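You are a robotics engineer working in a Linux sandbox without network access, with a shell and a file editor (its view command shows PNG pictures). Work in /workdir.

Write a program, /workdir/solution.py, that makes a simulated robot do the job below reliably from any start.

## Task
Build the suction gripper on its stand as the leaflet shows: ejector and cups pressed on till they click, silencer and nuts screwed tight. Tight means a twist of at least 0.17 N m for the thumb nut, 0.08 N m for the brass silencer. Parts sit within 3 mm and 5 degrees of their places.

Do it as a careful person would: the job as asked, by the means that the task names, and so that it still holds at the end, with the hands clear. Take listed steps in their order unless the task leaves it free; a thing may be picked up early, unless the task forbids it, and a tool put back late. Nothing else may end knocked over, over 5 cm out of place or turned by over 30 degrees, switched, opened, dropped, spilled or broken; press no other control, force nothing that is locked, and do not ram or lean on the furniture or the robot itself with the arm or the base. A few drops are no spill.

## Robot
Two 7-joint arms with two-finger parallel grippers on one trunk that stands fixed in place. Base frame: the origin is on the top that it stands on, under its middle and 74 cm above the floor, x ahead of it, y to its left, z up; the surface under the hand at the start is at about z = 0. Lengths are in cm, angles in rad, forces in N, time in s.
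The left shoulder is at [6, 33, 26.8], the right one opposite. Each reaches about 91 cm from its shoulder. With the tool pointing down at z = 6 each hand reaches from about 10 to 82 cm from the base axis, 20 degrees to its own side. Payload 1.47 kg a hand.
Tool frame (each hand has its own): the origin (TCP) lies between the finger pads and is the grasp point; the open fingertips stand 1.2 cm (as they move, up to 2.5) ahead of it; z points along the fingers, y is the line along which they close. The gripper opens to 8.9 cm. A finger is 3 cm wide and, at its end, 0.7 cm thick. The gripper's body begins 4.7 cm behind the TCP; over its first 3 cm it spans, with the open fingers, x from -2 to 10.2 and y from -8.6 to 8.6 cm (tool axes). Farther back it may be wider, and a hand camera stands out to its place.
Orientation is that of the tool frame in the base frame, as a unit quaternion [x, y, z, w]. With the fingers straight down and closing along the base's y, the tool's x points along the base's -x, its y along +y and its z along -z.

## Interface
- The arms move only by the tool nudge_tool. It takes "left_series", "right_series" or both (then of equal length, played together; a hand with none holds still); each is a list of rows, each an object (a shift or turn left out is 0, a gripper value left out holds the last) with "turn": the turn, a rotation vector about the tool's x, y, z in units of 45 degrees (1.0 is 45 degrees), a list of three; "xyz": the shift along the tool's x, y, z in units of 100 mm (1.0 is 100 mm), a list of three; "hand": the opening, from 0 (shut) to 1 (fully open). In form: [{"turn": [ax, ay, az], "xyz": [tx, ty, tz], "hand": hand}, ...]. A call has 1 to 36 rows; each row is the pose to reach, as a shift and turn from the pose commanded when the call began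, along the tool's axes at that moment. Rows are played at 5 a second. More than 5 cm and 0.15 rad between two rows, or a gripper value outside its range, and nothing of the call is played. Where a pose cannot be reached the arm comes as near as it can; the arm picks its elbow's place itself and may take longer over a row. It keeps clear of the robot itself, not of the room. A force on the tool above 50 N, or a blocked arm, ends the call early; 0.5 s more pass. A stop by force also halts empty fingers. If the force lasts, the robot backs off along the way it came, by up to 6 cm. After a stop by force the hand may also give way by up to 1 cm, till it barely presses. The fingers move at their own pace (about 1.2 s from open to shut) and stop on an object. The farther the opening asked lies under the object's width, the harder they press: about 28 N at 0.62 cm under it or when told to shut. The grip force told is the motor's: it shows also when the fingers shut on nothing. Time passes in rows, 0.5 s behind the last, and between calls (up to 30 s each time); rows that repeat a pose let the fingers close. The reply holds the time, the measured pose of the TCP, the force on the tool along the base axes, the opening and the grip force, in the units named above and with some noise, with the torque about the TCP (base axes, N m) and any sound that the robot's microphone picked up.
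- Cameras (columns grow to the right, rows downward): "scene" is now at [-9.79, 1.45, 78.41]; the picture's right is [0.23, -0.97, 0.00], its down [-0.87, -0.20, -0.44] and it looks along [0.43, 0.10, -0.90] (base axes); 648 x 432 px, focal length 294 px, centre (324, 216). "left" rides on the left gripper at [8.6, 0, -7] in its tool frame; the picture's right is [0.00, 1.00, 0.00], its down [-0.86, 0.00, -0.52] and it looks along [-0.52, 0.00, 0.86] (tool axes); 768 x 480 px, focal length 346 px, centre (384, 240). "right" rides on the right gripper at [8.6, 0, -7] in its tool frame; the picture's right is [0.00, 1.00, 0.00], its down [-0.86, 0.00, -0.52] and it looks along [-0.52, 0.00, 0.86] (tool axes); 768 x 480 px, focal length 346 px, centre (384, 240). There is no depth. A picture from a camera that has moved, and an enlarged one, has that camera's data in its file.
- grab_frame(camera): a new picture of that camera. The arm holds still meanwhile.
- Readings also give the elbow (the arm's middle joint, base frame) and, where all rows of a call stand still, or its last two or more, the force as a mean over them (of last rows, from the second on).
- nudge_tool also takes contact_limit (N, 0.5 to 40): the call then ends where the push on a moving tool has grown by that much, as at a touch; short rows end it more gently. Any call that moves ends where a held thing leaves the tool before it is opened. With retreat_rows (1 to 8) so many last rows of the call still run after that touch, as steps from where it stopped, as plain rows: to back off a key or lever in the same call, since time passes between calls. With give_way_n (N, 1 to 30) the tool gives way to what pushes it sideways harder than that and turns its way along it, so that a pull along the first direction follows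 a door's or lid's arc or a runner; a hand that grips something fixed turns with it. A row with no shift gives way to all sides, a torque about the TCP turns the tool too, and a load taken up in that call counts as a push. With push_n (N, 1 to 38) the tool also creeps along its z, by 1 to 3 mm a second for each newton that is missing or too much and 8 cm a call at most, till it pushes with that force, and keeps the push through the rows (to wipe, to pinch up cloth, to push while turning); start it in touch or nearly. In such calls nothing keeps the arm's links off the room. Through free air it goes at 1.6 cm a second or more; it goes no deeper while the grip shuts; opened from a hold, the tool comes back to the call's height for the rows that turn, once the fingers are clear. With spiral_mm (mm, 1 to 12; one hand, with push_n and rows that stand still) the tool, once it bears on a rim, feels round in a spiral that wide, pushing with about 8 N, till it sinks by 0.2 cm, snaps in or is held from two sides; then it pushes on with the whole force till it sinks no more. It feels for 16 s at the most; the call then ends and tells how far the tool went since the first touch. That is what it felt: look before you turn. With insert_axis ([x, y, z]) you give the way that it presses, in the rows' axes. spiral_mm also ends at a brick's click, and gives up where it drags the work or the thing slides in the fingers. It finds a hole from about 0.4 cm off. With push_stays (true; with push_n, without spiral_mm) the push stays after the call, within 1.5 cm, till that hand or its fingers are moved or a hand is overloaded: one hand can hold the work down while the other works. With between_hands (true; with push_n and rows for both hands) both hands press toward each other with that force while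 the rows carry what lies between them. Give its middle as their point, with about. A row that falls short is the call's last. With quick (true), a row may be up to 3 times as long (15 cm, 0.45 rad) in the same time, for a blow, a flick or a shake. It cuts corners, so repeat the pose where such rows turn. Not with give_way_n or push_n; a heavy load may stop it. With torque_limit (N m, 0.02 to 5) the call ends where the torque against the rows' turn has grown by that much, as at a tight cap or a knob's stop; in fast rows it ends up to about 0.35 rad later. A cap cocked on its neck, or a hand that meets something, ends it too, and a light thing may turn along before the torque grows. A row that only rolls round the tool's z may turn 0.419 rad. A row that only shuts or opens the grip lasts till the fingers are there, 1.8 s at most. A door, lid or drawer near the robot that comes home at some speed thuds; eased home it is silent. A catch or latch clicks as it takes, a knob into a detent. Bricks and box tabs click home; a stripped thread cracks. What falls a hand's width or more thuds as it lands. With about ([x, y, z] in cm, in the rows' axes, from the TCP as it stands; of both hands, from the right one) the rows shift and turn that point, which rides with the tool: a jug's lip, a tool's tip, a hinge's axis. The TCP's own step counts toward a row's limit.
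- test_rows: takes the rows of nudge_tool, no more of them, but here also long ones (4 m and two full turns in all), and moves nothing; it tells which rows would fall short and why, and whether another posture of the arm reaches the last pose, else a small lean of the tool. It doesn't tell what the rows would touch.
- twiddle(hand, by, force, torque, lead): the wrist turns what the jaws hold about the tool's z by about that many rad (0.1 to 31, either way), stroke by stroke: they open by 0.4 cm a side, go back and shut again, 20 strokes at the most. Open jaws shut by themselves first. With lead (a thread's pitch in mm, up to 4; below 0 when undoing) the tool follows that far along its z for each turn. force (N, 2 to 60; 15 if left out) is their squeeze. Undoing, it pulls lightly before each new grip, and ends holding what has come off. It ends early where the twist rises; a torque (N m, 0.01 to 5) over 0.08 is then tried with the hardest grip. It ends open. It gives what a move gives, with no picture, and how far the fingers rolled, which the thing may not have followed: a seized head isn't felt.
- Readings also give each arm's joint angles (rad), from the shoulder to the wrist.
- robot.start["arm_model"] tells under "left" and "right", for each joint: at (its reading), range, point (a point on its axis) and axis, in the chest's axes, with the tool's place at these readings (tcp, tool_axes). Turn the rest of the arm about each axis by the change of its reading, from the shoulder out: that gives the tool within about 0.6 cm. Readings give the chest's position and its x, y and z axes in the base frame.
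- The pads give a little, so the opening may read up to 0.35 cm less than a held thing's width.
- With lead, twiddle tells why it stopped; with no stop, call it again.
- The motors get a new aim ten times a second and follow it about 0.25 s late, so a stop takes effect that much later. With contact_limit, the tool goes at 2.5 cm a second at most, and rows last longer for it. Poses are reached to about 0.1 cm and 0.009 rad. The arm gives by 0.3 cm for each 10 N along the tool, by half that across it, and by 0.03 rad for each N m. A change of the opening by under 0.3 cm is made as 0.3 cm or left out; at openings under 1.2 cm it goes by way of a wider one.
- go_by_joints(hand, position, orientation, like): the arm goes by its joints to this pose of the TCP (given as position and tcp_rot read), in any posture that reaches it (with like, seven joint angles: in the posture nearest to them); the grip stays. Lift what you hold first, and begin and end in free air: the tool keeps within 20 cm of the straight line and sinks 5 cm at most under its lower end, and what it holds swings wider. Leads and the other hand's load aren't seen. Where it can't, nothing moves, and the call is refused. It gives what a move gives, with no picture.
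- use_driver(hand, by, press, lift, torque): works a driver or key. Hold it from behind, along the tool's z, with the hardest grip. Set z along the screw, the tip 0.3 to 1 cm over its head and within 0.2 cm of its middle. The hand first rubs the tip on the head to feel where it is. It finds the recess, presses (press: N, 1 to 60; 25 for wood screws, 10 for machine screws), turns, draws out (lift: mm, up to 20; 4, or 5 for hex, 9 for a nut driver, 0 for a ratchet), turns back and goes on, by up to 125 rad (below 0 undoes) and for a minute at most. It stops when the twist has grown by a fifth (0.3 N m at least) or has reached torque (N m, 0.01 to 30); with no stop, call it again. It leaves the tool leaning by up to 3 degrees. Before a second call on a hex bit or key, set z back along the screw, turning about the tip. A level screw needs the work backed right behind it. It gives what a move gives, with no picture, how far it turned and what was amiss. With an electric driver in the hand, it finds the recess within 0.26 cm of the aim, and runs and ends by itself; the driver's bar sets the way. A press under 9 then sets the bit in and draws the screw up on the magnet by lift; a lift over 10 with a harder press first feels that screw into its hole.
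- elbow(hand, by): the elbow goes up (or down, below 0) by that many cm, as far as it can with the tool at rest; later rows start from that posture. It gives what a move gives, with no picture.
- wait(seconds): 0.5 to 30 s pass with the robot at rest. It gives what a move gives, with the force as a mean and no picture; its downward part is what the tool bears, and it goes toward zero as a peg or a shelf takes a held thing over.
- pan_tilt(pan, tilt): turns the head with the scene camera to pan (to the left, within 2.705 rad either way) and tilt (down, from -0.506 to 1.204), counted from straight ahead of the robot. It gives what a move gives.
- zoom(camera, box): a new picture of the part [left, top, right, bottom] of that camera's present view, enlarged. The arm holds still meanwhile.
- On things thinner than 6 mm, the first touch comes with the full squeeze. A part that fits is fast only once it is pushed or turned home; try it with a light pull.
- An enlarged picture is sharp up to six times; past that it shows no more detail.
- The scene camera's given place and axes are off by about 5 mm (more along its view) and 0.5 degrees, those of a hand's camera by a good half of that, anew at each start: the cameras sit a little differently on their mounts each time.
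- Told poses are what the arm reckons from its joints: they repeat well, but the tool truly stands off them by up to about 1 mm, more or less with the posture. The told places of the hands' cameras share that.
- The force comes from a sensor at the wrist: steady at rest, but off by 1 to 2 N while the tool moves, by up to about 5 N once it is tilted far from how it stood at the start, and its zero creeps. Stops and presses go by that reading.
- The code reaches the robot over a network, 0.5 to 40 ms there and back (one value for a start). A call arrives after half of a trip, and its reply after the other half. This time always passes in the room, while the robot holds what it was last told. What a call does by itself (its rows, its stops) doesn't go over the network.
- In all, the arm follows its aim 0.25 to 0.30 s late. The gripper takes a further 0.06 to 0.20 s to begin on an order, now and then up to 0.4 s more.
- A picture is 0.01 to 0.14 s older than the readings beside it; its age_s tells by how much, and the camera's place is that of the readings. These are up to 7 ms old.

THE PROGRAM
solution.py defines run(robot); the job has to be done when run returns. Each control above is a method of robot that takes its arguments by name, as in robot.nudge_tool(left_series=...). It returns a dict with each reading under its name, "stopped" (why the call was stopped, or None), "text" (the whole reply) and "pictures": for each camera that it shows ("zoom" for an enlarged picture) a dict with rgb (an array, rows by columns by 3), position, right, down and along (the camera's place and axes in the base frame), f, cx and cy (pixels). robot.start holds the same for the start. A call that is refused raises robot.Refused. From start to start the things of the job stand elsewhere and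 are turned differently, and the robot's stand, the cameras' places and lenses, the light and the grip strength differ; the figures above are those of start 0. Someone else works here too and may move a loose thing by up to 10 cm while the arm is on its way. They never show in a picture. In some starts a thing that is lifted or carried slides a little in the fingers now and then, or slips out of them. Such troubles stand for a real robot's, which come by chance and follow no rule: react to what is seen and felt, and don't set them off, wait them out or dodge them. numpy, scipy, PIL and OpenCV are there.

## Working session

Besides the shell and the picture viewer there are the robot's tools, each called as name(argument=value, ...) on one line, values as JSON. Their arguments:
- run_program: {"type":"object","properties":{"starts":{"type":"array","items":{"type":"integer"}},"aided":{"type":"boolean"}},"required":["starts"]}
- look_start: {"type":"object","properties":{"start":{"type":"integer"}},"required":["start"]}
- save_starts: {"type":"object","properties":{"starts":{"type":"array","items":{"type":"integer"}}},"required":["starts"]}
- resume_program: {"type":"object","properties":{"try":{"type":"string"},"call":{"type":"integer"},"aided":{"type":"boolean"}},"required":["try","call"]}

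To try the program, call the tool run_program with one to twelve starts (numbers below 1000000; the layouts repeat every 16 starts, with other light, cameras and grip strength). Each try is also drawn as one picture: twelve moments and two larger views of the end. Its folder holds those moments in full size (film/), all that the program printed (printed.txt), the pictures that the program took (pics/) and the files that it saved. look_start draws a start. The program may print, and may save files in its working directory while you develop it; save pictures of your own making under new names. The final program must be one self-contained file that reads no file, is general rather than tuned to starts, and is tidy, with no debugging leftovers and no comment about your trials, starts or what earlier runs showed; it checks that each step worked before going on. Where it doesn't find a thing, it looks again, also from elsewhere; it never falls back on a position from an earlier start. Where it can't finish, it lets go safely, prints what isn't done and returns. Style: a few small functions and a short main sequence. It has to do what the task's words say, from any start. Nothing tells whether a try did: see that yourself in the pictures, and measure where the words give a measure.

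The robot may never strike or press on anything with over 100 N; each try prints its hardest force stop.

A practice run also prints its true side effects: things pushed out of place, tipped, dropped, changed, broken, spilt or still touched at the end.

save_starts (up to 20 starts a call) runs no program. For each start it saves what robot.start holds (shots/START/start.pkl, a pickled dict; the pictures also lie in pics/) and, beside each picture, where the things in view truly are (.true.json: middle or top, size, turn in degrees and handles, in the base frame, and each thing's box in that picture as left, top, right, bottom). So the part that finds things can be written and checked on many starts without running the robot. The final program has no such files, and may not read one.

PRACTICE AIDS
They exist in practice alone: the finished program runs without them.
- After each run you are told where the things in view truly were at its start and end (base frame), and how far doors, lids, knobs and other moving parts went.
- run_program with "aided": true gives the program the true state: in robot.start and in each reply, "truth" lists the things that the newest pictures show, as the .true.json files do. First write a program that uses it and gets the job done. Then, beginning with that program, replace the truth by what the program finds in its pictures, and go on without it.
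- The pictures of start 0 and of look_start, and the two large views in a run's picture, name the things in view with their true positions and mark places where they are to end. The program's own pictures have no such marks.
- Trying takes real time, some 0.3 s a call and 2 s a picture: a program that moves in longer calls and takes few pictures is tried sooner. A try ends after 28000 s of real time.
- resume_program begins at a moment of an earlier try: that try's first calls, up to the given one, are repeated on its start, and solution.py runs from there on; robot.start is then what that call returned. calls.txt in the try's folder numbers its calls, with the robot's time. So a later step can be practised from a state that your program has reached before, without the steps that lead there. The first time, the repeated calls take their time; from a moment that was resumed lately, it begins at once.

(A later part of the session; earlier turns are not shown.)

```bash
cd /workdir; ls; ls dev; wc -l dev/s[0-9]_*.py dev/debug.py dev/x1.py; cat runs/012_start0/debug.txt | cut -c1-260 | head -150
```

```text
dev
pics
runs
shots
solution.py
start0
base.py
c0.py
c1.py
c2.py
c3.py
c4.py
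calib.py
debug.py
e1.py
e2.py
e3.py
e4.py
e5.py
lib.py
models0.py
mont.py
mounts.pkl
ortho.py
s0_head.py
s1_mesh.py
s2_parts.py
s3_view.py
s4_find.py
s5_arm.py
s6_hand.py
s7_plan.py
s8_job.py
s9_mount.py
stand.pkl
stand1.pkl
t1.py
t2.py
t3.py
x1.py
   63 dev/s0_head.py
   91 dev/s1_mesh.py
  128 dev/s2_parts.py
  116 dev/s3_view.py
  164 dev/s4_find.py
   94 dev/s5_arm.py
  114 dev/s6_hand.py
  194 dev/s7_plan.py
  268 dev/s8_job.py
   35 dev/s9_mount.py
   61 dev/debug.py
   26 dev/x1.py
 1354 total
   #1 3s go_by l  p[29.95, 43.98, 32.01] F[0.1, 0.1, -0.5] gap 8.88/0.0  
   #2 7s go_by r  p[29.97, -44.04, 32.01] F[0.2, 0.2, 0.2] gap 8.88/0.1  
find: leaflet 3.0 [56.9 22.6 13.3] t90; 2.2 [ 44.  -19.8  13.2] t90 (0.8s)
find: stand 4.8 [24.5 14.   4.4] t0; -0.5 [52.8  9.5  4.4] t0 (3.9s)
   #11 16s go_by l  p[24.49, 13.02, 20.99] F[0.1, 0.1, -0.3] gap 8.88/0.1  
   #12 18s nudge l {'contact_limit': 8} p[24.53, 13.04, 21.07] F[0.1, 0.1, 0.0] gap 8.88/0.0  
   #14 20s go_by l  p[23.52, 14.02, 24.94] F[0.2, 0.0, -0.3] gap 8.88/0.0  
   #15 21s nudge l {'contact_limit': 8} p[23.53, 14.01, 25.04] F[0.4, -0.1, -0.3] gap 8.88/0.2  
   #17 24s go_by l  p[24.49, 14.98, 21.01] F[0.4, -0.2, 0.0] gap 8.88/0.0  
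   #18 25s nudge l {'contact_limit': 8} p[24.59, 15.01, 21.01] F[0.4, -0.2, 0.1] gap 8.88/0.1  
   #20 31s go_by l  p[20.54, 13.99, 31.01] F[0.0, -0.1, -0.7] gap 8.88/0.1  
   #21 32s nudge l {'contact_limit': 8} p[20.54, 14.0, 31.0] F[-0.1, 0.0, -0.7] gap 8.88/0.1  
calibrate: left n4 mount [ 0.29 -0.13 -0.17] [-0.  -0.   0.2] stand [24.97 14.96  0.  ] yaw -0.1 tilt 0.0 share 0.62 (0.6s)
   #23 38s go_by l  p[29.99, 44.05, 32.0] F[0.6, 0.1, -0.9] gap 8.88/0.1  
   #24 40s go_by r  p[24.92, 13.99, 20.99] F[0.2, 0.1, 0.4] gap 8.88/0.1  
   #25 42s nudge r {'contact_limit': 8} p[24.97, 13.95, 21.0] F[0.2, 0.1, 0.3] gap 8.88/0.0  
   #27 44s go_by r  p[23.99, 14.98, 25.0] F[0.2, 0.4, -0.2] gap 8.88/0.1  
   #28 45s nudge r {'contact_limit': 8} p[23.98, 14.99, 25.01] F[0.5, -0.1, 0.1] gap 8.88/0.0  
   #30 48s go_by r  p[25.02, 15.96, 21.01] F[0.1, 0.0, -0.2] gap 8.88/0.1  
   #31 49s nudge r {'contact_limit': 8} p[24.9, 15.98, 21.0] F[0.3, -0.3, 0.3] gap 8.88/0.0  
   #33 52s go_by r  p[20.95, 14.94, 31.01] F[0.0, 0.0, 0.1] gap 8.88/0.1  
   #34 53s nudge r {'contact_limit': 8} p[20.95, 14.96, 31.01] F[0.4, -0.2, 0.2] gap 8.88/0.0  
calibrate: right n4 mount [ 0.19 -0.46 -0.27] [0.1 0.3 0.1] stand [25.07 15.06  0.  ] yaw 0.3 tilt 0.0 share 0.54 (0.4s)
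calibrate: scene n3 mount [-0.01  0.03 -0.39] [ 0.3 -0.6 -0.1] stand [25.07 15.06  0.  ] yaw 0.3 tilt 0.0 share 0.22 (0.2s)
find: holder 7.9 [27.2 -7.3  0.7] t0; 0.0 [58.9 11.2  0.7] t0 (1.4s)
find: cup arm 4.8 [37.8  8.8  2.6] t1; 4.4 [24.  31.   2.6] t0; 1.4 [23.3 32.9  0.8] t93 (4.3s)
find: suction cup 8.0 [ 32.2 -12.9   1.9] t0; 6.6 [28.9  2.5  1.1] t0; 6.4 [42.4 -3.4  1.1] t0; 6.3 [10.5 15.3  1.1] t0 (9.8s)
find: silencer 4.4 [ 25.  -22.9   0.8] t90 (3.0s)
find: thumb nut 10.3 [41.4 31.5  0.7] t0; 10.2 [33.5 28.   0.7] t0; 3.6 [48.3 43.3  1.2] t91 (4.5s)
find: ejector 8.0 [13.   5.8  1.1] t90; 2.9 [32.5  0.6  2.1] t2 (12.5s)
===== cup arm
   #37 88s go_by r  p[29.95, -44.03, 32.01] F[0.1, -0.4, 0.2] gap 8.88/0.0  
   #38 90s go_by l  p[36.61, 9.66, 16.79] F[0.8, 0.3, -0.2] gap 8.88/0.1  
   #39 94s nudge l {'contact_limit': 8} p[36.7, 9.75, 10.11] F[0.3, -0.2, -0.1] gap 4.56/0.0  
find: cup arm 1.3 [38.2  8.1  2.6] t1; 0.4 [38.8  9.9  0.8] t92; 0.2 [38.1 10.6  0.7] t92 (1.3s)
look_at: True [37.7   8.61  0.02] yaw 137.9 tilt 0.2 pic 15 (1.4s)
   #41 96s nudge l  p[36.6, 9.6, 8.13] F[0.5, 0.3, -0.3] gap 3.15/0.0  
   #42 99s nudge l {'contact_limit': 5} p[36.58, 9.6, 3.07] F[0.5, 0.2, -0.2] gap 3.15/0.0  
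   #43 101s nudge l  p[36.58, 9.6, 3.07] F[0.2, 0.2, -0.3] gap 1.59/28.7  
   #44 104s nudge l  p[36.61, 9.59, 18.7] F[0.2, 0.1, -1.6] gap 1.59/28.3  
   #45 107s go_by l  p[26.51, 21.5, 18.65] F[0.5, 0.3, -1.2] gap 1.59/28.4  
   #46 110s nudge l {'contact_limit': 8} p[26.51, 21.46, 13.19] F[0.4, 0.5, -1.6] gap 1.59/28.3  
check_hold: cup arm [-0.07  0.01  0.01] [ 0.1 -0.1 -0.2] share 0.42 score 2.3 pic 16 (0.3s)
seat_as_seen: [-0.09 -0.09 -0.  ] [-0.  -0.  -0.5] share 0.49 score 4.8 pic 16 (0.5s)
   #48 113s nudge l  p[26.55, 21.37, 11.96] F[0.5, 0.4, -1.4] gap 1.59/27.8  
   #49 119s nudge l {'contact_limit': 4} p[26.6, 21.35, 9.25] F[0.6, 0.1, 0.2] gap 1.59/27.8 stopped in row 26 (left hand): TOUCH 
short [-0.05 -0.03 -0.01] [-0.2  0.1 -0. ]
   #50 120s nudge l  p[26.6, 21.35, 9.25] F[0.7, 0.2, -0.1] gap 2.73/0.1  
   #51 122s nudge l  p[26.61, 21.36, 14.22] F[0.7, 0.1, -0.6] gap 2.73/0.2  
AFTER cup arm [ 0.02 -0.01  0.05] [0.1 0.3 0. ] share 0.45 score 3.1 pic 17
===== thumb nut
   #53 125s nudge l  p[26.61, 21.36, 18.04] F[0.6, 0.4, -0.6] gap 2.73/0.0  
   #54 126s go_by l  p[33.63, 28.05, 17.99] F[0.6, -0.2, -0.4] gap 2.73/0.1  
   #55 130s nudge l {'contact_limit': 8} p[33.5, 28.08, 10.23] F[1.1, 0.0, -0.4] gap 5.43/0.0  
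find: thumb nut 10.1 [33.5 27.9  0.8] t0 (1.0s)
look_at: True [33.46 27.86  0.  ] yaw 4.0 tilt 0.0 pic 18 (1.1s)
   #57 132s nudge l  p[33.51, 27.92, 8.25] F[0.4, 0.3, -0.5] gap 4.05/0.1  
   #58 135s nudge l {'contact_limit': 5} p[33.46, 27.85, 3.28] F[0.4, 0.0, -0.2] gap 4.05/0.0  
   #59 137s nudge l  p[33.46, 27.85, 3.28] F[0.3, 0.1, 0.1] gap 2.31/27.9  
   #60 140s nudge l  p[33.45, 27.86, 18.78] F[0.4, 0.2, -0.1] gap 2.31/27.9  
   #61 147s go_by l  p[25.02, 21.5, 18.75] F[0.2, 0.1, -0.3] gap 2.31/27.9  
   #62 150s nudge l {'contact_limit': 8} p[24.97, 21.43, 13.52] F[0.7, -0.1, 0.0] gap 2.31/27.5  
check_hold: thumb nut [-0.   -0.03  0.02] [-0.  0.  0.] share 0.71 score 7.5 pic 19 (0.2s)
seat_as_seen: [-0.08 -0.09 -0.  ] [ 0.  -0.  -0.5] share 0.60 score 1.7 pic 19 (0.4s)
   #64 152s nudge l  p[25.02, 21.37, 12.09] F[0.2, 0.5, -0.4] gap 2.31/28.0  
   #65 153s nudge l  p[25.01, 21.36, 12.19] F[0.5, 0.0, -0.6] gap 2.31/27.8  
   #66 155s nudge l {'contact_limit': 4} p[25.04, 21.34, 11.89] F[0.3, 0.7, -0.1] gap 2.31/27.6 stopped in row 5 (left hand): TOUCH 
short [-0.04 -0.01 -1.04] [-0.   0.   0.1]
   #67 160s nudge l {'push_n': 8, 'spiral_mm': 4, 'insert_axis': [np.float64(-0.005231119365631866), np.float64(-0.0021459977840674656), np.float64(0.9999840149140854)]} p[25.04, 21.35, 11.41] F[-0.8, -0.3, -0.2] gap 2.25/26.2 stopped in row 3 (left hand): it 
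short [-0.04 -0.   -0.56] [ 0.5 -0.2 -0.2]
   #68 223s twidd l {'by': 31, 'torque': 0.25, 'lead': 1.0} p[24.95, 21.37, 10.98] F[0.6, 0.4, -0.7] gap 3.45/0.0  fingers rolled: 21.118 | strokes: 7
short [ 0.04 -0.05 -0.13] [ -0.5  -0.4 -49.6]
   #69 284s twidd l {'by': 31, 'torque': 0.25, 'lead': 1.0} p[25.05, 21.31, 10.68] F[0.4, -0.1, -0.6] gap 3.45/0.0  fingers rolled: 16.755 | strokes: 6
short [-0.08 -0.02  0.17] [-0.5 -0.9 10.8]
   #70 304s twidd l {'by': 31, 'torque': 0.25, 'lead': 1.0} p[25.03, 21.34, 10.64] F[0.3, -0.4, -0.7] gap 3.45/0.0 the twist at the wrist rose to the torque asked for fingers rolled: 0.017 | strokes: 2
short [-0.04 -0.02  0.21] [   1.2   -0.6 -162.8]
   #71 307s nudge l  p[24.9, 21.35, 15.61] F[0.2, -0.1, -0.9] gap 3.45/0.0  
AFTER thumb nut [-0.01 -0.04  0.01] [ 0.1 -0.1  0.1] share 0.71 score 9.4 pic 20
===== suction cup
   #73 308s nudge l  p[24.91, 21.36, 18.04] F[0.2, -0.3, -0.9] gap 3.45/0.1  
   #74 313s go_by l  p[28.99, 2.49, 17.91] F[0.2, 0.1, -0.7] gap 3.45/0.1  
   #75 317s nudge l {'contact_limit': 8} p[28.91, 2.53, 10.86] F[0.4, -0.1, -0.7] gap 5.16/0.0  
find: suction cup 8.1 [28.8  2.4  1.1] t0 (1.3s)
look_at: True [28.82  2.38 -0.  ] yaw 0.7 tilt 0.1 pic 21 (1.4s)
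   #77 319s nudge l  p[28.8, 2.35, 8.77] F[0.2, -0.3, -0.5] gap 3.75/0.1  
   #78 322s nudge l {'contact_limit': 5} p[28.78, 2.35, 3.8] F[0.2, 0.1, -0.4] gap 3.75/0.0  
   #79 325s nudge l  p[28.79, 2.35, 3.81] F[0.4, 0.0, -0.2] gap 1.56/19.0  
   #80 326s nudge l  p[28.79, 2.35, 3.81] F[0.2, 0.2, -0.4] gap 3.75/0.0  
   #81 328s nudge l  p[28.79, 2.44, 10.78] F[0.7, -0.3, -0.7] gap 3.75/0.0  
```

```bash
cd /workdir/dev; cat s0_head.py s1_mesh.py s2_parts.py
```

```text
"""Builds the suction gripper on its stand, in the leaflet's order.

Every part is found by fitting a model of its shape to the pictures. A part that does not stand
upright is passed from one hand to the other to turn it. Lengths are in cm; poses are 4 x 4 matrices.
"""
from copy import copy
from dataclasses import dataclass, replace
from itertools import product

import cv2
import numpy as np
from scipy.spatial.transform import Rotation

X, Y, Z = np.eye(3)
HANDS = ("left", "right")


class Trouble(Exception):
    """A step did not work."""


class Lost(Trouble):
    """A part is no longer where it was thought to be."""


# ---------------------------------------------------------------- poses

def unit(v):
    return v / (np.linalg.norm(v, axis=-1, keepdims=True) + 1e-12)


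def pose(at=(0, 0, 0), axes=np.eye(3)):
    T = np.eye(4)
    T[:3, :3], T[:3, 3] = axes, at
    return T


def turn(axis, degrees):
    return pose(axes=Rotation.from_rotvec(np.radians(degrees) * axis).as_matrix())


def step(v):
    """The pose of a shift v[:3] and a rotation vector v[3:]."""
    return pose(v[:3], cv2.Rodrigues(np.array(v[3:6], float))[0])


def between(A, B):
    """The shift and rotation vector that lead from A to B, in A's axes."""
    D = inv(A) @ B
    return np.r_[D[:3, 3], Rotation.from_matrix(D[:3, :3]).as_rotvec()]


def inv(T):
    return pose(-T[:3, 3] @ T[:3, :3], T[:3, :3].T)


def apply(T, points):
    return np.asarray(points) @ T[:3, :3].T + T[:3, 3]


def degrees_between(a, b):
    return np.degrees(np.arccos(np.clip(unit(a) @ unit(b), -1, 1)))


# ---------------------------------------------------------------- shapes

BLUE, RED, BRASS, DARK, LIGHT, STEEL = range(6)


def disc(x=0.0, y=0.0, sides=24, phase=0.0):
    """An outline is its corners and the ways that they move as it grows."""
    a = (np.arange(sides) + phase) * 2 * np.pi / sides
    return np.tile([x, y], (sides, 1)), np.c_[np.cos(a), np.sin(a)]


def outline(corners):
    corners = np.array(corners, float)
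    after = unit(np.roll(corners, -1, 0) - corners) @ [[0, -1], [1, 0]]
    before = np.roll(after, 1, 0)
    return corners, (after + before) / (1 + (after * before).sum(1, keepdims=True))


def rect(half_x, half_y, x=0.0, y=0.0, key=0.0):
    corners = [(half_x, half_y), (-half_x, half_y), (-half_x, -half_y)]
    corners += [(half_x - key, -half_y), (half_x, key - half_y)] if key else [(half_x, -half_y)]
    return outline(np.array(corners) + (x, y))


class Shape:
    """Triangles and edge points of pieces (outline, profile of (growth, z), colour[, colour on top])."""

    def __init__(self, pieces, spacing):
        triangles, colours, edges = [], [], []
        for (corners, ways), profile, *colour in pieces:
            rings = [np.c_[corners + grow * ways, np.full(len(ways), z)] for grow, z in profile]
            V = np.array([0 * rings[0] + rings[0].mean(0), *rings, 0 * rings[-1] + rings[-1].mean(0)])
            W = np.roll(V, -1, 1)
            N = unit(np.cross(W[1:] - V[:-1], V[1:] - W[:-1]))
            bands = np.concatenate([np.stack([V[:-1], W[:-1], W[1:]], 2), np.stack([V[:-1], W[1:], V[1:]], 2)], 1)
            triangles.append(bands.reshape(-1, 3, 3))
            colours.append(np.repeat([colour[0]] * len(profile) + [colour[-1]], bands.shape[1]))
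            edges.append(np.stack([V[1:-1], W[1:-1], N[:-1], N[1:]], 2).reshape(-1, 4, 3))
            edges.append(np.stack([V[1:-2], V[2:-1], np.roll(N, 1, 1)[1:-1], N[1:-1]], 2).reshape(-1, 4, 3))
        triangles, edges = np.concatenate(triangles), np.concatenate(edges)
        area = np.linalg.norm(np.cross(triangles[:, 1] - triangles[:, 0], triangles[:, 2] - triangles[:, 0]), axis=1)
        self.triangles, self.colours = triangles[area > 1e-6], np.concatenate(colours)[area > 1e-6]
        self.corners = np.unique(self.triangles.reshape(-1, 3), axis=0)
        self.middle = (self.corners.min(0) + self.corners.max(0)) / 2
        self.radius = np.linalg.norm(self.corners - self.middle, axis=1).max()
        self.mark_edges(edges, spacing)
        self.cloud = self.cover(max(0.3, 1.5 * spacing))

    def mark_edges(self, edges, spacing):
        way = edges[:, 1] - edges[:, 0]
        length = np.linalg.norm(way, axis=1)
        counts = np.maximum(1, np.round(length / spacing)).astype(int)
        i = np.repeat(np.arange(len(edges)), counts)
        along = np.concatenate([(np.arange(n) + 0.5) / n for n in counts])
        self.points, self.tangents = edges[i, 0] + along[:, None] * way[i], unit(way)[i]
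        self.lengths, self.normals = (length / counts)[i], edges[i, 2:]
        self.sharp = (self.normals[:, 0] * self.normals[:, 1]).sum(1) < 0.85

    def cover(self, spacing):
        """Points all over the surface, about that far apart."""
        points = [self.corners, self.points]
        for a, b, c in self.triangles:
            n = int(max(np.linalg.norm(b - a), np.linalg.norm(c - a)) / spacing * 1.5) + 2
            u, v = np.mgrid[:n, :n].reshape(2, -1, 1) / (n - 1)
            points.append((a + u * (b - a) + v * (c - a))[(u + v)[:, 0] <= 1])
        points = np.concatenate(points)
        return points[np.unique(np.floor(points / spacing), axis=0, return_index=True)[1]]

    def cast(self, T, rays):
        """Depth and colour where the camera's rays first meet the shape at T (camera frame); -1 for none."""
        a, b, c = apply(T, self.triangles).transpose(1, 0, 2)
        normal = np.cross(b - a, c - a)
        offset = (normal * a).sum(1)
        front = offset < 0
        a, b, c = a[front], b[front], c[front]
        inside = (rays @ np.cross(a, b).T <= 0) & (rays @ np.cross(b, c).T <= 0) & (rays @ np.cross(c, a).T <= 0)
        ray, face = np.nonzero(inside)
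        depths = offset[front][face] / (rays[ray] * normal[front][face]).sum(1)
        order = np.argsort(-depths)
        depth, colour = np.full(len(rays), np.inf), np.full(len(rays), -1)
        depth[ray[order]], colour[ray[order]] = depths[order], self.colours[front][face[order]]
        return depth, colour

    def edges_seen(self, T):
        """Indices of the outline and crease points that the camera sees."""
        facing = ((self.points - inv(T)[:3, 3])[:, None] * self.normals).sum(2) < 0
        i = np.nonzero(np.where(self.sharp, facing.any(1), facing[:, 0] != facing[:, 1]))[0]
        p = apply(T, self.points[i])
        return i[self.cast(T, p / p[:, 2:])[0] > p[:, 2] - 0.04]


# ---------------------------------------------------------------- the kit (z up as built, z = 0 at the foot)

@dataclass(eq=False)
class Kind:
    name: str
    shape: Shape
    cue: int                # the colour by which it is first noticed
    rests: list             # the ways it can lie: (turn, the turn about z after which it looks the same)
    sure: float = 3         # the least score of a find that is believed
    cue_z: float = 1        # how high that colour shows
    floors: tuple = ()      # faces that parts may lie on: (half length, half width, height)
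    count: int = 1
    turns: tuple = (0,)     # the turns about its own z that leave it the same
    top_grips: tuple = ()   # grips from above: (point between the pads, closing axes, width)
    low_grips: tuple = ()   # grips that leave room for a grip from above
    odd_grips: tuple = ()   # further grips that will do to carry it to a free place
    entry: float = 0        # how far it goes into or over its seat
    twist: float = 0        # the torque that it is screwed tight with
    push: float = 0         # the force that it is pressed home with


@dataclass(eq=False)
class Thing:
    kind: Kind
    T: np.ndarray
    loose: bool = True

    @property
    def middle(self):
        return apply(self.T, self.kind.shape.middle)

    @property
    def cloud(self):
        return apply(self.T, self.kind.shape.cloud)


PLATE_Z, STUD_Y, BAR_Z, BARB_X, COLLAR_Z, PORT_X, PORT_Z = 6.2, 6.4, 1.39, 5.0, 4.4, 1.3, 2.7
FLAT, ANY_TURN = np.eye(4), tuple(range(0, 360, 15))
ACROSS = [turn(Z, a)[:3, 1] for a in range(0, 180, 15)]

STAND = Kind("stand", Shape([
    (rect(5.5, 6.5), [(-0.3, 0), (0, 0.3), (0, 0.7), (-0.3, 1)], BLUE),
    (disc(), [(2.3, 1), (2.3, 4.2)], BLUE),
    (disc(), [(3.15, 4.2), (3.15, 5)], STEEL),
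    (rect(3.2, 8.5), [(-0.2, 5), (0, 5.2), (0, 6), (-0.2, PLATE_Z)], STEEL),
    (rect(2.235, 0.935, key=0.52), [(0.24, PLATE_Z), (0.24, 6.8), (0, 6.8), (0, 6.201)], DARK, STEEL),
    *[(disc(s * 1.1), [(0.28, 6.202), (0.28, 6.204)], DARK) for s in (1, -1)],
    *[(disc(0, s * STUD_Y), [(0.3, PLATE_Z), (0.3, 8.6), (0.2, 8.7)], STEEL) for s in (1, -1)],
    *[(disc(s * 4.3, t * 5.3, 12), [(0.48, 1), (0.45, 1.15)], STEEL) for s, t in product((1, -1), repeat=2)],
], 0.3), BLUE, [(FLAT, 360)], sure=1.5, cue_z=0.5, floors=[(5.5, 6.5, 1), (3.2, 8.5, PLATE_Z)])

HOLDER = Kind("holder", Shape([
    (rect(8.5, 8), [(0, 0), (0, 0.65), (-0.15, 0.8)], DARK),
    (disc(5.7, 2, 8, 0.5), [(0.78, 0.8), (0.78, 1.4), (0.55, 1.4), (0.55, 0.81)], DARK),
    (rect(2.28, 1, -2.75, -5.5, 0.55), [(0.2, 0.8), (0.2, 1.15), (0, 1.15), (0, 0.81)], DARK),
    *[(disc(x, y, 8), [(0.22, 0.8), (0.22, 1.25)], LIGHT) for x, y in product((-5.5, 0), (0, 5))],
], 0.4), DARK, [(FLAT, 360)], sure=1.5, floors=[(8.5, 8, 0.8)])

LEAFLET = Kind("leaflet", Shape([(outline([(-9, 0), (9, 0), (4.5, 26.5)]), [(0, -21), (0, 21)], LIGHT)], 0.8),
               LIGHT, [(turn(X, 90), 360)], sure=1.5, cue_z=13)

EJECTOR = Kind("ejector", Shape([
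    (rect(2.2, 0.9, key=0.5), [(-0.08, 0), (0, 0.08), (0, 0.65)], DARK),
    (rect(2.6, 1.1), [(-0.1, 0.65), (0, 0.75), (0, 1.95), (-0.1, 2.05)], LIGHT),
    (disc(PORT_X, 0, 8, 0.5), [(0.86, 2.05), (0.86, PORT_Z), (0.64, PORT_Z), (0.52, 2.56), (0.52, 2.06)], STEEL, DARK),
    (rect(0.7, 0.82, -1.5), [(0, 2.05), (0, 2.07)], DARK),
], 0.12), DARK, [(turn(axis, a), 360) for axis, a in ((X, 90), (X, -90), (X, 0), (Y, 90), (Y, -90), (Y, -168))], sure=3.5,
    top_grips=[((x, 0, 1.55), [Y], 2.2) for x in (0, 0.9, -0.9)],
    low_grips=[((0, 0, 1.35), [X], 5.2), *[((x, 0, 1.35), [Y], 2.2) for x in (2, -2)]],
    odd_grips=[((-0.5, 0, 1.03), [Z], 2.7)], entry=0.6, push=32)

SILENCER = Kind("silencer", Shape([
    (disc(), [(0.34, 0), (0.44, 0.1), (0.44, 0.6)], BRASS),
    (disc(sides=6), [(0.825, 0.6), (0.925, 0.7), (0.925, 1), (0.825, 1.1)], BRASS),
    (disc(), [(0.8, 1.1), (0.8, 2.6), (0.68, 2.8)], BRASS),
], 0.1), BRASS, [(turn(X, 90), 360), (turn(X, 180), 60), (FLAT, 60)], sure=2.5, turns=ANY_TURN,
    top_grips=[((0, 0, 2.3), ACROSS, 1.6)],
    low_grips=[((0, 0, 0.95), ACROSS, 1.85)],
    odd_grips=[((0, 0, 1.4), [Z], 2.8)], entry=0.6, twist=0.12)

ARM = Kind("cup arm", Shape([
    (rect(6.1, 0.79), [(0, 0), (0, BAR_Z)], RED),
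    (disc(), [(0.365, BAR_Z), (0.365, BAR_Z + 0.002)], DARK),
    *[piece for s in (1, -1) for piece in (
        (disc(s * BARB_X, sides=6), [(0.67, BAR_Z), (0.67, 1.77)], STEEL),
        (disc(s * BARB_X, sides=12), [(0.3, 1.77), (0.3, 4.15)], STEEL),
        (disc(s * BARB_X, sides=16), [(0.55, 4.15), (0.64, 4.23), (0.64, 4.32), (0.55, COLLAR_Z), (0.29, COLLAR_Z),
                                      (0.29, 4.92), (0.18, 5.1)], BRASS))],
], 0.2), RED, [(FLAT, 180), (turn(X, 92), 360)], sure=2.5, count=2, turns=(0, 180),
    top_grips=[((x, 0, 1), [Y], 1.6) for x in (0, 1.5, -1.5, 3, -3, 4.5, -4.5)],
    low_grips=[((x, 0, 0.7), [Z], 1.4) for x in (2.6, -2.6)], entry=2.5)

NUT = Kind("thumb nut", Shape([
    (disc(), [(0.33, 0.4), (0.33, 0), (0.69, 0), (0.69, 0.5), (1.205, 0.5), (1.205, 1.5), (0.33, 1.5), (0.33, 1)], DARK),
], 0.1), DARK, [(FLAT, 1), (turn(X, 180), 1), (turn(X, 90), 360)], sure=4, count=2, turns=ANY_TURN,
    top_grips=[((0, 0, 1.15), ACROSS, 2.4)],
    low_grips=[((0, 0, 0.05), ACROSS, 1.4)],
    odd_grips=[((0, 0, 0.75), [Z], 1.5)], entry=1.1, twist=0.25)

CUP = Kind("suction cup", Shape([
    (disc(), [(0.3, 0.33), (0.43, 0), (0.69, 0), (0.69, 0.88), (1.055, 1.05), (0.78, 1.33), (1.055, 1.55), (0.78, 1.8),
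              (1.11, 2.2), (0.19, 1.95), (0.19, 1.6)], BLUE, DARK),
], 0.1), BLUE, [(FLAT, 1), (turn(X, 180), 1), (turn(X, 88), 360), (turn(X, 70), 360)], sure=2.2, count=4, turns=ANY_TURN,
    top_grips=[((0, 0, 1.7), ACROSS, 2.2)],
    low_grips=[((0, 0, 0.4), ACROSS, 1.4)],
    odd_grips=[((0, 0, 1.1), [Z], 2.2)], entry=0.7, push=25)

PARTS = (ARM, CUP, SILENCER, NUT, EJECTOR)      # the easiest to see first



@dataclass(eq=False)
class Seat:
    """Where a part belongs, in the stand's frame; the guide is the seat of the part that it goes on."""
    kind: Kind
    T: np.ndarray
    guide: "Seat" = None
    part: Thing = None


def leaflet_steps():
    ejector = Seat(EJECTOR, pose(PLATE_Z * Z))
    silencer = Seat(SILENCER, ejector.T @ pose((PORT_X, 0, PORT_Z - SILENCER.entry)), ejector)
    arms = [Seat(ARM, pose((0, side * STUD_Y, PLATE_Z))) for side in (1, -1)]
    nuts = [Seat(NUT, arm.T @ pose(BAR_Z * Z)) for arm in arms]
    cups = [Seat(CUP, arm.T @ pose((end * BARB_X, 0, COLLAR_Z)), arm) for arm in arms for end in (1, -1)]
    return [ejector, silencer, *arms, *nuts, *cups]
```

```bash
cd /workdir/dev; cat s3_view.py s4_find.py s5_arm.py
```

```text
# ---------------------------------------------------------------- seeing

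class View:
    """A picture, with its camera's pose as told and the shapes known to stand in the way."""

    def __init__(self, picture, white, mount=np.eye(4)):
        self.rgb = picture["rgb"].astype(np.float32) / np.float32(white)
        self.f, self.centre = picture["f"], np.array([picture["cx"], picture["cy"]]) - 0.5
        axes = np.c_[picture["right"], picture["down"], picture["along"]]
        self.told = pose(picture["position"], Rotation.from_matrix(axes).as_matrix())
        self.mount = mount
        self.screens, self.blurs = [], {}
        self.news = np.ones((*self.rgb.shape[:2], 6), np.float32)

    def expect(self, shape, T):
        """Notes a known shape: what it hides, and where its colours show."""
        self.screens.append((shape, T))
        corners = apply(inv(self.camera) @ T, shape.triangles)
        for colour in set(shape.colours):
            mask = np.ones(self.rgb.shape[:2], np.uint8)
            for triangle in self.pixels(corners[(shape.colours == colour) & (corners[..., 2] > 0.5).all(1)]).astype(np.int32):
                cv2.fillConvexPoly(mask, triangle, 0)
            self.news[..., min(colour, LIGHT)] *= cv2.erode(mask, np.ones((7, 7)))

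    @property
    def camera(self):
        return self.told @ self.mount

    @property
    def bare(self):
        view = copy(self)
        view.screens = []
        return view

    def pixels(self, points):
        return self.f * points[..., :2] / points[..., 2:] + self.centre

    def rays(self, pixels):
        return np.c_[(pixels - self.centre) / self.f, np.ones(len(pixels))]

    def shows(self, points):
        """Which points of the camera's frame are in the picture and not behind a screen."""
        uv = self.pixels(points)
        ok = (points[:, 2] > 1) & (uv > 3).all(1) & (uv < np.array(self.rgb.shape[1::-1]) - 4).all(1)
        for shape, T in self.screens:
            ok &= shape.cast(inv(self.camera) @ T, points / points[:, 2:])[0] > points[:, 2]
        return ok

    def blurred(self, sigma):
        sigma = 2 ** (round(2 * np.log2(max(sigma, 1))) / 2)
        if sigma not in self.blurs:
            self.blurs[sigma] = cv2.GaussianBlur(np.log(self.rgb + 0.2), (0, 0), sigma)
        return self.blurs[sigma]

    def edges(self, shape, T):
        """Index, pixel, picture normal and length (cm across the view) of the shape's visible edge points."""
        i = shape.edges_seen(T)
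        i = i[self.shows(apply(T, shape.points[i]))]
        p = apply(T, shape.points[i])
        uv = self.pixels(p)
        way = (self.pixels(p + 0.01 * shape.tangents[i] @ T[:3, :3].T) - uv) * 100 * p[:, 2:] / self.f
        return i, uv, unit(way) @ [[0, 1], [-1, 0]], shape.lengths[i] * np.linalg.norm(way, axis=1)

    def match(self, shape, T, reach):
        """For each visible edge point, the best edge of the picture within reach (cm) and its weight."""
        i, uv, normal, length = self.edges(shape, T)
        if len(i) == 0:
            return i, uv, normal, length, length
        reach = max(3.0, reach * self.f / apply(T, shape.middle)[2])
        sigma, across = max(1.0, reach / 8), np.linspace(-reach, reach, 25)
        spots = uv[:, None] + across[:, None] * normal[:, None]

        def read(shift):
            q = (spots + sigma * shift[:, None]).astype(np.float32)
            return cv2.remap(self.blurred(sigma), q[..., 0], q[..., 1], cv2.INTER_LINEAR, None, cv2.BORDER_REPLICATE)

        side = normal @ [[0, 1], [-1, 0]]
        a, b, c, d = (read(s * normal + 1.5 * t * side) for s, t in product((1, -1), repeat=2))
        rise = np.linalg.norm(a + b - c - d, axis=2) - np.linalg.norm(a - b + c - d, axis=2)
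        peak = (rise[:, 1:-1] >= rise[:, :-2]) & (rise[:, 1:-1] > rise[:, 2:])
        strength = np.maximum(rise[:, 1:-1] - 0.03, 0) * peak
        strength = strength / (strength + 0.12)
        k = (strength * np.exp(-1.5 * (across[1:-1] / reach) ** 2)).argmax(1)
        row = np.arange(len(i))
        lo, mid, hi = (rise[row, k + j] for j in range(3))
        found = across[k + 1] + np.clip((hi - lo) / (4 * mid - 2 * lo - 2 * hi + 1e-9), -1, 1) * reach / 12
        return i, uv + found[:, None] * normal, normal, length, strength[row, k]


def adjust(shape, views, place, spread, reaches):
    """Finds the numbers x for which the shape's edges meet those of the pictures.

    place(x) gives the shape's pose in each view's camera frame, spread how far each number may be from 0.
    Returns x, the share of the edges that were met, and their length beyond what chance would meet."""
    x = np.zeros(len(spread))
    for reach in reaches:
        matches = [view.match(shape, T, reach) for view, T in zip(views, place(x))]
        length, strength = (np.concatenate([m[k] for m in matches]) for k in (3, 4))

        def misses(x):
            points = [apply(T, shape.points[m[0]]) for T, m in zip(place(x), matches)]
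            return np.concatenate([((v.pixels(p) - m[1]) * m[2]).sum(1) * p[:, 2] / v.f
                                   for v, p, m in zip(views, points, matches)])

        miss = misses(x)
        J = np.array([(misses(x + d) - miss) / 1e-4 for d in 1e-4 * np.eye(len(x))]).T
        change = 0 * x
        for width in reach * np.array([1, 0.5, 0.3, 0.25]):
            near = 1 / (1 + ((miss + J @ change) / width) ** 2)
            weighted = J.T * length * strength * near ** 2 / width ** 2
            change = -np.linalg.solve(weighted @ J + np.diag(np.power(spread, -2.0)), weighted @ miss + x / spread / spread)
        x = x + change
    met = (length * strength * near).sum()
    return x, met / (length.sum() + 1e-9), met - 0.2 * length.sum()



def ramp(values, none, full):
    return np.clip((values - none) / (full - none), 0, 1)


def colour_shares(rgb):
    """How well each pixel goes with BLUE, RED, BRASS, DARK, LIGHT and STEEL, from 0 to 1."""
    r, g, b = np.moveaxis(rgb, -1, 0) / (rgb.sum(-1) + 0.3)
    blue, red = ramp(b - r, 0.08, 0.18), ramp(r - g, 0.14, 0.24)
    brass = ramp(g - b, 0.03, 0.09) * (1 - red)
    grey, level = 1 - np.maximum.reduce([blue, red, brass]), rgb.mean(-1)
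    return np.stack([blue, red, brass, grey * ramp(level, 0.7, 0.5), grey * ramp(level, 0.45, 0.65), grey / 2], -1)


def colour_votes(rgb, news):
    """How much each pixel speaks for or against each colour; a colour that known things have there is no news."""
    return np.minimum(2 * colour_shares(rgb) - 1, news) * (2, 3, 2, 2, 1, 0.5)


def ground_height(ground, points):
    """The height of the table, holder or stand under each point."""
    height = np.zeros(points.shape[:-1])
    for thing in ground:
        local = apply(inv(thing.T), points)
        for half_x, half_y, z in thing.kind.floors:
            over = (np.abs(local[..., :2]) < (half_x - 0.25, half_y - 0.25)).all(-1) & (local[..., 2] > z - 1.3)
            height[over] = np.maximum(height[over], z)
    return height


def settle(shape, T, eye, ground):
    """Shifts the pose along the line of sight till the shape rests on what is under it."""
    slide = np.linspace(-2.5, 2.5, 251)[:, None] * unit(apply(T, shape.middle) - eye)
    corners = apply(T, shape.corners)
    points = slide[:, None] + corners[corners[:, 2] < corners[:, 2].min() + 1.2]
    air = (points[..., 2] - ground_height(ground, points)).min(1)
    return pose(slide[np.argmin(20 * np.abs(air) + np.linalg.norm(slide, axis=1))]) @ T


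def refine(shape, T, views, spread, reaches, axes=np.eye(3), nudges=()):
    """Fits a pose by shifts and turns about the axes, starting from T and from each nudge off it.

    Gives the pose, the share of its edges that were met and its score."""
    frame, fits = pose(apply(T, shape.middle), axes), []
    for nudge in (np.zeros(6), *nudges):
        def moved(x):
            return frame @ step(nudge + x) @ inv(frame) @ T

        x, share, surplus = adjust(shape, views, lambda x: [inv(v.camera) @ moved(x) for v in views], np.array(spread), reaches)
        fits.append((moved(x), share, surplus / shape.radius + sum(colour_score(v, shape, moved(x)) for v in views)))
    return max(fits, key=lambda fit: fit[2])


def colour_samples(view, shape, T):
    """Pixels spread over the shape at T (camera frame), its colours there and the area of each, in radii squared."""
    middle = apply(T, shape.middle)
    spots = middle + np.c_[np.mgrid[-10:11, -10:11].reshape(2, -1).T, np.zeros(441)] * shape.radius / 8
    rays = spots / spots[:, 2:]
    depth, colour = shape.cast(T, rays)
    i = np.nonzero(colour >= 0)[0]
    i = i[view.shows(rays[i] * depth[i, None])]
    return view.pixels(rays[i]), colour[i], 1 / 64


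def cue_spots(kind, view, ground):
    """Places on the bench where the picture shows the kind's colour, the clearest first, each with the floor's height."""
    pixels = view.f * kind.shape.radius * view.camera[2, 2] / -view.camera[2, 3]
    stride = int(np.clip(pixels / 6, 1, 12))
    v, u = np.mgrid[:view.rgb.shape[0]:stride, :view.rgb.shape[1]:stride]
    rgb, news = (cv2.resize(image, u.shape[::-1], interpolation=cv2.INTER_AREA) for image in (view.rgb, view.news[..., kind.cue]))

    def spread(values, radii):
        return cv2.GaussianBlur(np.ascontiguousarray(values), (0, 0), min(radii * pixels / stride, 30))

    cue = colour_shares(rgb)[..., kind.cue] * (0.2 + 0.8 * news)
    if kind is EJECTOR:
        level = rgb.mean(2)
        cue = cue + ramp(level / cv2.morphologyEx(level, cv2.MORPH_OPEN, np.ones((int(pixels / stride) + 2,) * 2)), 1.2, 2)
    clear = np.where(spread(cue, 0.3) > 0.06, 1 + spread(cue, 0.3) - spread(cue, 1), 0)
    order = np.argsort(-clear, axis=None)[:(clear > 0).sum()]
    rays = view.rays(np.c_[u.flat[order], v.flat[order]] + stride / 2) @ view.camera[:3, :3].T
    eye, spots = view.camera[:3, 3], []
    for level in sorted({0, *(floor[2] for thing in ground for floor in thing.kind.floors)}):
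        points = eye + rays * (level + kind.cue_z - eye[2]) / np.minimum(rays[:, 2:], -0.1)
        ok = (ground_height(ground, points) == level) & (np.abs(points[:, :2] - (32, 3)) < (30 + kind.cue_z, 55)).all(1)
        ok[ok] = view.shows(apply(inv(view.camera), points[ok]))
        spots += [(rank, points[rank], level) for rank in np.nonzero(ok)[0]]
    return [spot[1:] for spot in sorted(spots, key=lambda spot: spot[0])]


def patch_round(view, middle, scale):
    """Maps of the edges in eight directions and of the colours, 101 pixels wide, round a pixel of the picture."""
    def cut(image):
        return cv2.warpAffine(image, np.c_[scale * np.eye(2), 50 - scale * middle], (101, 101), borderMode=cv2.BORDER_REPLICATE)

    rgb = cut(cv2.GaussianBlur(view.rgb, (0, 0), max(0.3, 0.5 / scale)))
    down, right = np.gradient(cv2.GaussianBlur(np.log(rgb + 0.2), (0, 0), 0.8), axis=(0, 1))
    rise = np.stack([np.linalg.norm(np.cos(a) * right + np.sin(a) * down, axis=2) for a in np.arange(8) * np.pi / 8], 2)
    rise = np.maximum(rise - np.roll(rise, 4, 2) - 0.008, 0)
    return np.dstack([rise / (rise + 0.04) - 0.3, colour_votes(rgb, cut(view.news))]).astype(np.float32)


def guesses(kind, view, spot, level):
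    """The poses near the spot that suit the picture best, out of all the ways that the kind can lie."""
    shape, eye, to_camera = kind.shape, view.camera[:3, 3], inv(view.camera)
    seen = apply(to_camera, spot)
    middle, scale = view.pixels(seen), 20 * seen[2] / (shape.radius * view.f)
    windows = np.lib.stride_tricks.sliding_window_view(patch_round(view, middle, scale), (41, 41), axis=(0, 1))
    found = []
    for rest, period in kind.rests:
        height = level + (apply(rest, shape.middle) - apply(rest, shape.corners))[:, 2].max()

        def lying(ray, yaw):
            return pose(eye + ray * (height - eye[2]) / ray[2]) @ turn(Z, yaw) @ rest @ pose(-shape.middle)

        rated = []
        for yaw in range(0, period, 12 if shape.radius < 4 else 4):
            T = to_camera @ lying(spot - eye, yaw)
            _, edge, normal, length = view.bare.edges(shape, T)
            face, colour, area = colour_samples(view.bare, shape, T)
            u, v = np.clip(np.rint((np.r_[edge, face] - middle) * scale + 30), 0, 60).astype(int).T
            channel = np.r_[np.rint(np.arctan2(normal[:, 1], normal[:, 0]) * 8 / np.pi).astype(int) % 8, 8 + colour]
            score = np.tensordot(np.r_[length / shape.radius, np.full(len(face), area)], windows[v, u, channel], 1)
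            shift = np.array(np.unravel_index(score.argmax(), score.shape))[::-1] - 20
            rated.append((score.max(), yaw, lying(view.camera[:3, :3] @ view.rays((middle + shift / scale)[None])[0], yaw)))
        peaks = [r for k, r in enumerate(rated) if r[0] >= max(rated[k - 1][0], rated[(k + 1) % len(rated)][0])]
        found += sorted(peaks, key=lambda r: -r[0])[:3]
    return [(score, T) for score, _, T in sorted(found, key=lambda r: -r[0])[:4]]


def rate(kind, T, view, ground):
    """Fits a guess to the picture; gives a score and the pose."""
    shape, eye = kind.shape, view.camera[:3, 3]
    fine = max(0.12, 2.5 * np.linalg.norm(apply(T, shape.middle) - eye) / view.f)
    lean = 0.03 if kind in PARTS else 0.002
    T = refine(shape, T, [view], (1, 1, 0.02, lean, lean, 0.2), np.geomspace(max(fine, 0.12 * shape.radius + 0.1), fine, 5))[0]
    T, _, score = refine(shape, settle(shape, T, eye, ground), [view], (1, 1, 0.01, lean, lean, 0.2), [fine])
    return score, T


def colour_score(view, shape, T):
    uv, colour, area = colour_samples(view, shape, inv(view.camera) @ T)
    u, v = np.rint(uv).astype(int).T
    return area * colour_votes(view.rgb[v, u], view.news[v, u])[np.arange(len(u)), colour].sum()


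def find(kind, views, ground, tries, where=lambda spot: True):
    """Things of that kind in the pictures, as (score, thing), the best first."""
    found = []
    for view in views:
        tried = []
        for spot, level in cue_spots(kind, view, ground):
            if len(tried) < tries and where(spot) and all(np.linalg.norm(spot - other) > kind.shape.radius for other in tried):
                tried.append(spot)
                found += [(*rate(kind, T, view, ground), view.camera[:3, 3])
                          for score, T in guesses(kind, view, spot, level) if score > 0.5 * kind.sure]
    best = []
    for score, T, eye in sorted(found, key=lambda entry: -entry[0]):
        thing = Thing(kind, T, kind not in (STAND, LEAFLET))
        sight = unit(thing.middle - eye)
        if all(np.linalg.norm(np.cross(other.cloud - eye, sight), axis=1).min() > 0.8 for _, other in best):
            best.append((score, thing))
    return best

# ---------------------------------------------------------------- the gripper and the arm as geometry

OPEN, PAD = 8.9, 1.6
DOWN = turn(Y, 180)
LENS_AXIS = np.array([-0.518, 0, 0.8555])


def fingertip(gap):
    """How far the fingertips stand ahead of the TCP; they swing on 5.5 cm links."""
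    return np.sqrt(5.5 ** 2 - (gap / 2 - 0.9) ** 2) - 3.0


def gripper_boxes(gap):
    """Boxes (low corner, high corner) round the gripper, in the tool's frame."""
    g, tip = gap / 2, fingertip(gap)
    finger = [((-PAD, g, tip - 4.2), (PAD, g + 0.7, tip)),
              ((-0.95, g, tip - 4.2), (0.95, g + 1.35, tip - 0.85)),
              ((-1.5, min(g, 1.2), -5), (1.5, g + 2.3, tip - 3.95)),
              ((-0.9, g, -5), (0.9, g + 3.4, tip - 5)),
              ((-0.9, 3, -9), (0.9, g + 5.2 - 0.1 * gap, tip - 5.9))]
    mirrored = [((a[0], -b[1], a[2]), (b[0], -a[1], b[2])) for a, b in finger]
    body = [((-2.5, -5.2, -8), (2.5, 5.2, -4.6)), ((-3.8, -5.2, -18), (3.8, 5.2, -8)),
            ((-5.6, -1.7, -12.5), (0, 1.7, -7.9)), ((0, -1.4, -13), (10.6, 1.4, -8)), ((6.8, -1.4, -10), (10.6, 1.4, -6.2))]
    return np.array(finger + mirrored + body)


def box_distance(boxes, points):
    """The least distance of the points from the boxes; below 0 inside."""
    out = np.abs(points[:, None] - boxes.mean(1)) - (boxes[:, 1] - boxes[:, 0]) / 2
    return (np.linalg.norm(np.maximum(out, 0), axis=2) + np.minimum(out.max(2), 0)).min(initial=np.inf)


def box_points(boxes, n=2):
    shares = np.array(list(product(np.linspace(0, 1, n), repeat=3)))
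    return (boxes[:, :1] + shares * (boxes[:, 1:] - boxes[:, :1])).reshape(-1, 3)


def finger_shape(gap, margin=0.12):
    """The fingers as a camera sees them, a little enlarged."""
    return Shape([(rect(*(b - a)[:2] / 2, *(a + b)[:2] / 2), [(margin, a[2]), (margin, b[2] + margin)], DARK)
                  for a, b in gripper_boxes(gap)[[0, 1, 2, 5, 6, 7]]], 5)


class Linkage:
    """Joint angles to tool pose and back, for one arm."""

    def __init__(self, start, name):
        model, chest = start["arm_model"][name], np.array(start["chest position"])
        self.at, self.limits = np.array(model["at"]), np.array(model["range"])
        self.points, self.axes = np.array(model["point"]) + chest, unit(np.array(model["axis"]))
        self.tool = pose(model["tcp"] + chest, Rotation.from_quat(start[name + "_tcp_rot"]).as_matrix())

    def forward(self, q):
        """The tool's pose, and a point and the direction of each joint's axis."""
        T, points, axes = np.eye(4), [], []
        for point, axis, R in zip(self.points, self.axes, Rotation.from_rotvec(self.axes * (q - self.at)[:, None]).as_matrix()):
            points.append(apply(T, point))
            axes.append(T[:3, :3] @ axis)
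            T = T @ pose(point - R @ point, R)
        return T @ self.tool, np.array(points), np.array(axes)

    def solve(self, goal, q):
        """Joint angles near q that reach the goal well inside their limits, or None."""
        ease = np.array([1, 1, 0.25, 1, 1, 1, 1])
        for _ in range(40):
            T, points, axes = self.forward(q)
            miss = np.r_[(goal - T)[:3, 3] / 30, cv2.Rodrigues(goal[:3, :3] @ T[:3, :3].T)[0][:, 0]]
            if np.abs(miss).max() < 2e-3:
                return q if q[3] > 0.65 else None
            J = np.r_[np.cross(axes, T[:3, 3] - points).T / 30, axes.T]
            change = ease * (J.T @ np.linalg.solve(J * ease @ J.T + 1e-3 * np.eye(6), miss))
            q = np.clip(q + change / max(1, np.abs(change).max() / 0.5), self.limits[:, 0] + 0.15, self.limits[:, 1] - 0.15)
        return None

    def postures(self, goal):
        """Postures that reach the goal, the easiest first."""
        way = goal[:3, 3] - 22 * goal[:3, 2] - self.points[0]
        swing = np.arctan2(way[1], way[0]) * self.axes[0, 2]
        seeds = [np.array([swing, -0.2, 0, 2.0, roll, 1.3, spin]) for roll, spin in product((0, 1.2, -1.2), (0, 2.2, -2.2))]
        found = [q for q in (self.solve(goal, seed) for seed in seeds) if q is not None]
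        return sorted(found, key=self.strain)

    def strain(self, q):
        room = np.minimum(q - self.limits[:, 0], self.limits[:, 1] - q)
        return 4 * np.maximum(0.55 - room, 0).sum() + abs(q[2]) + 0.3 * abs(q[4]) + 3 * max(0, 0.35 - abs(q[5]))

    def balls(self, q):
        """The tool's pose, and the middles of balls of 6.5 cm radius that cover the arm from shoulder to flange."""
        T, p, axes = self.forward(q)
        bend = p[4] + axes[4] * ((p[3] - p[4]) @ axes[4])
        chain = [p[1], p[2], p[3], (3 * bend + p[4]) / 4, p[4], apply(T, -25 * Z), apply(T, -16 * Z)]
        return T, np.concatenate([np.linspace(a, b, 4)[1:] for a, b in zip(chain, chain[1:])])
```

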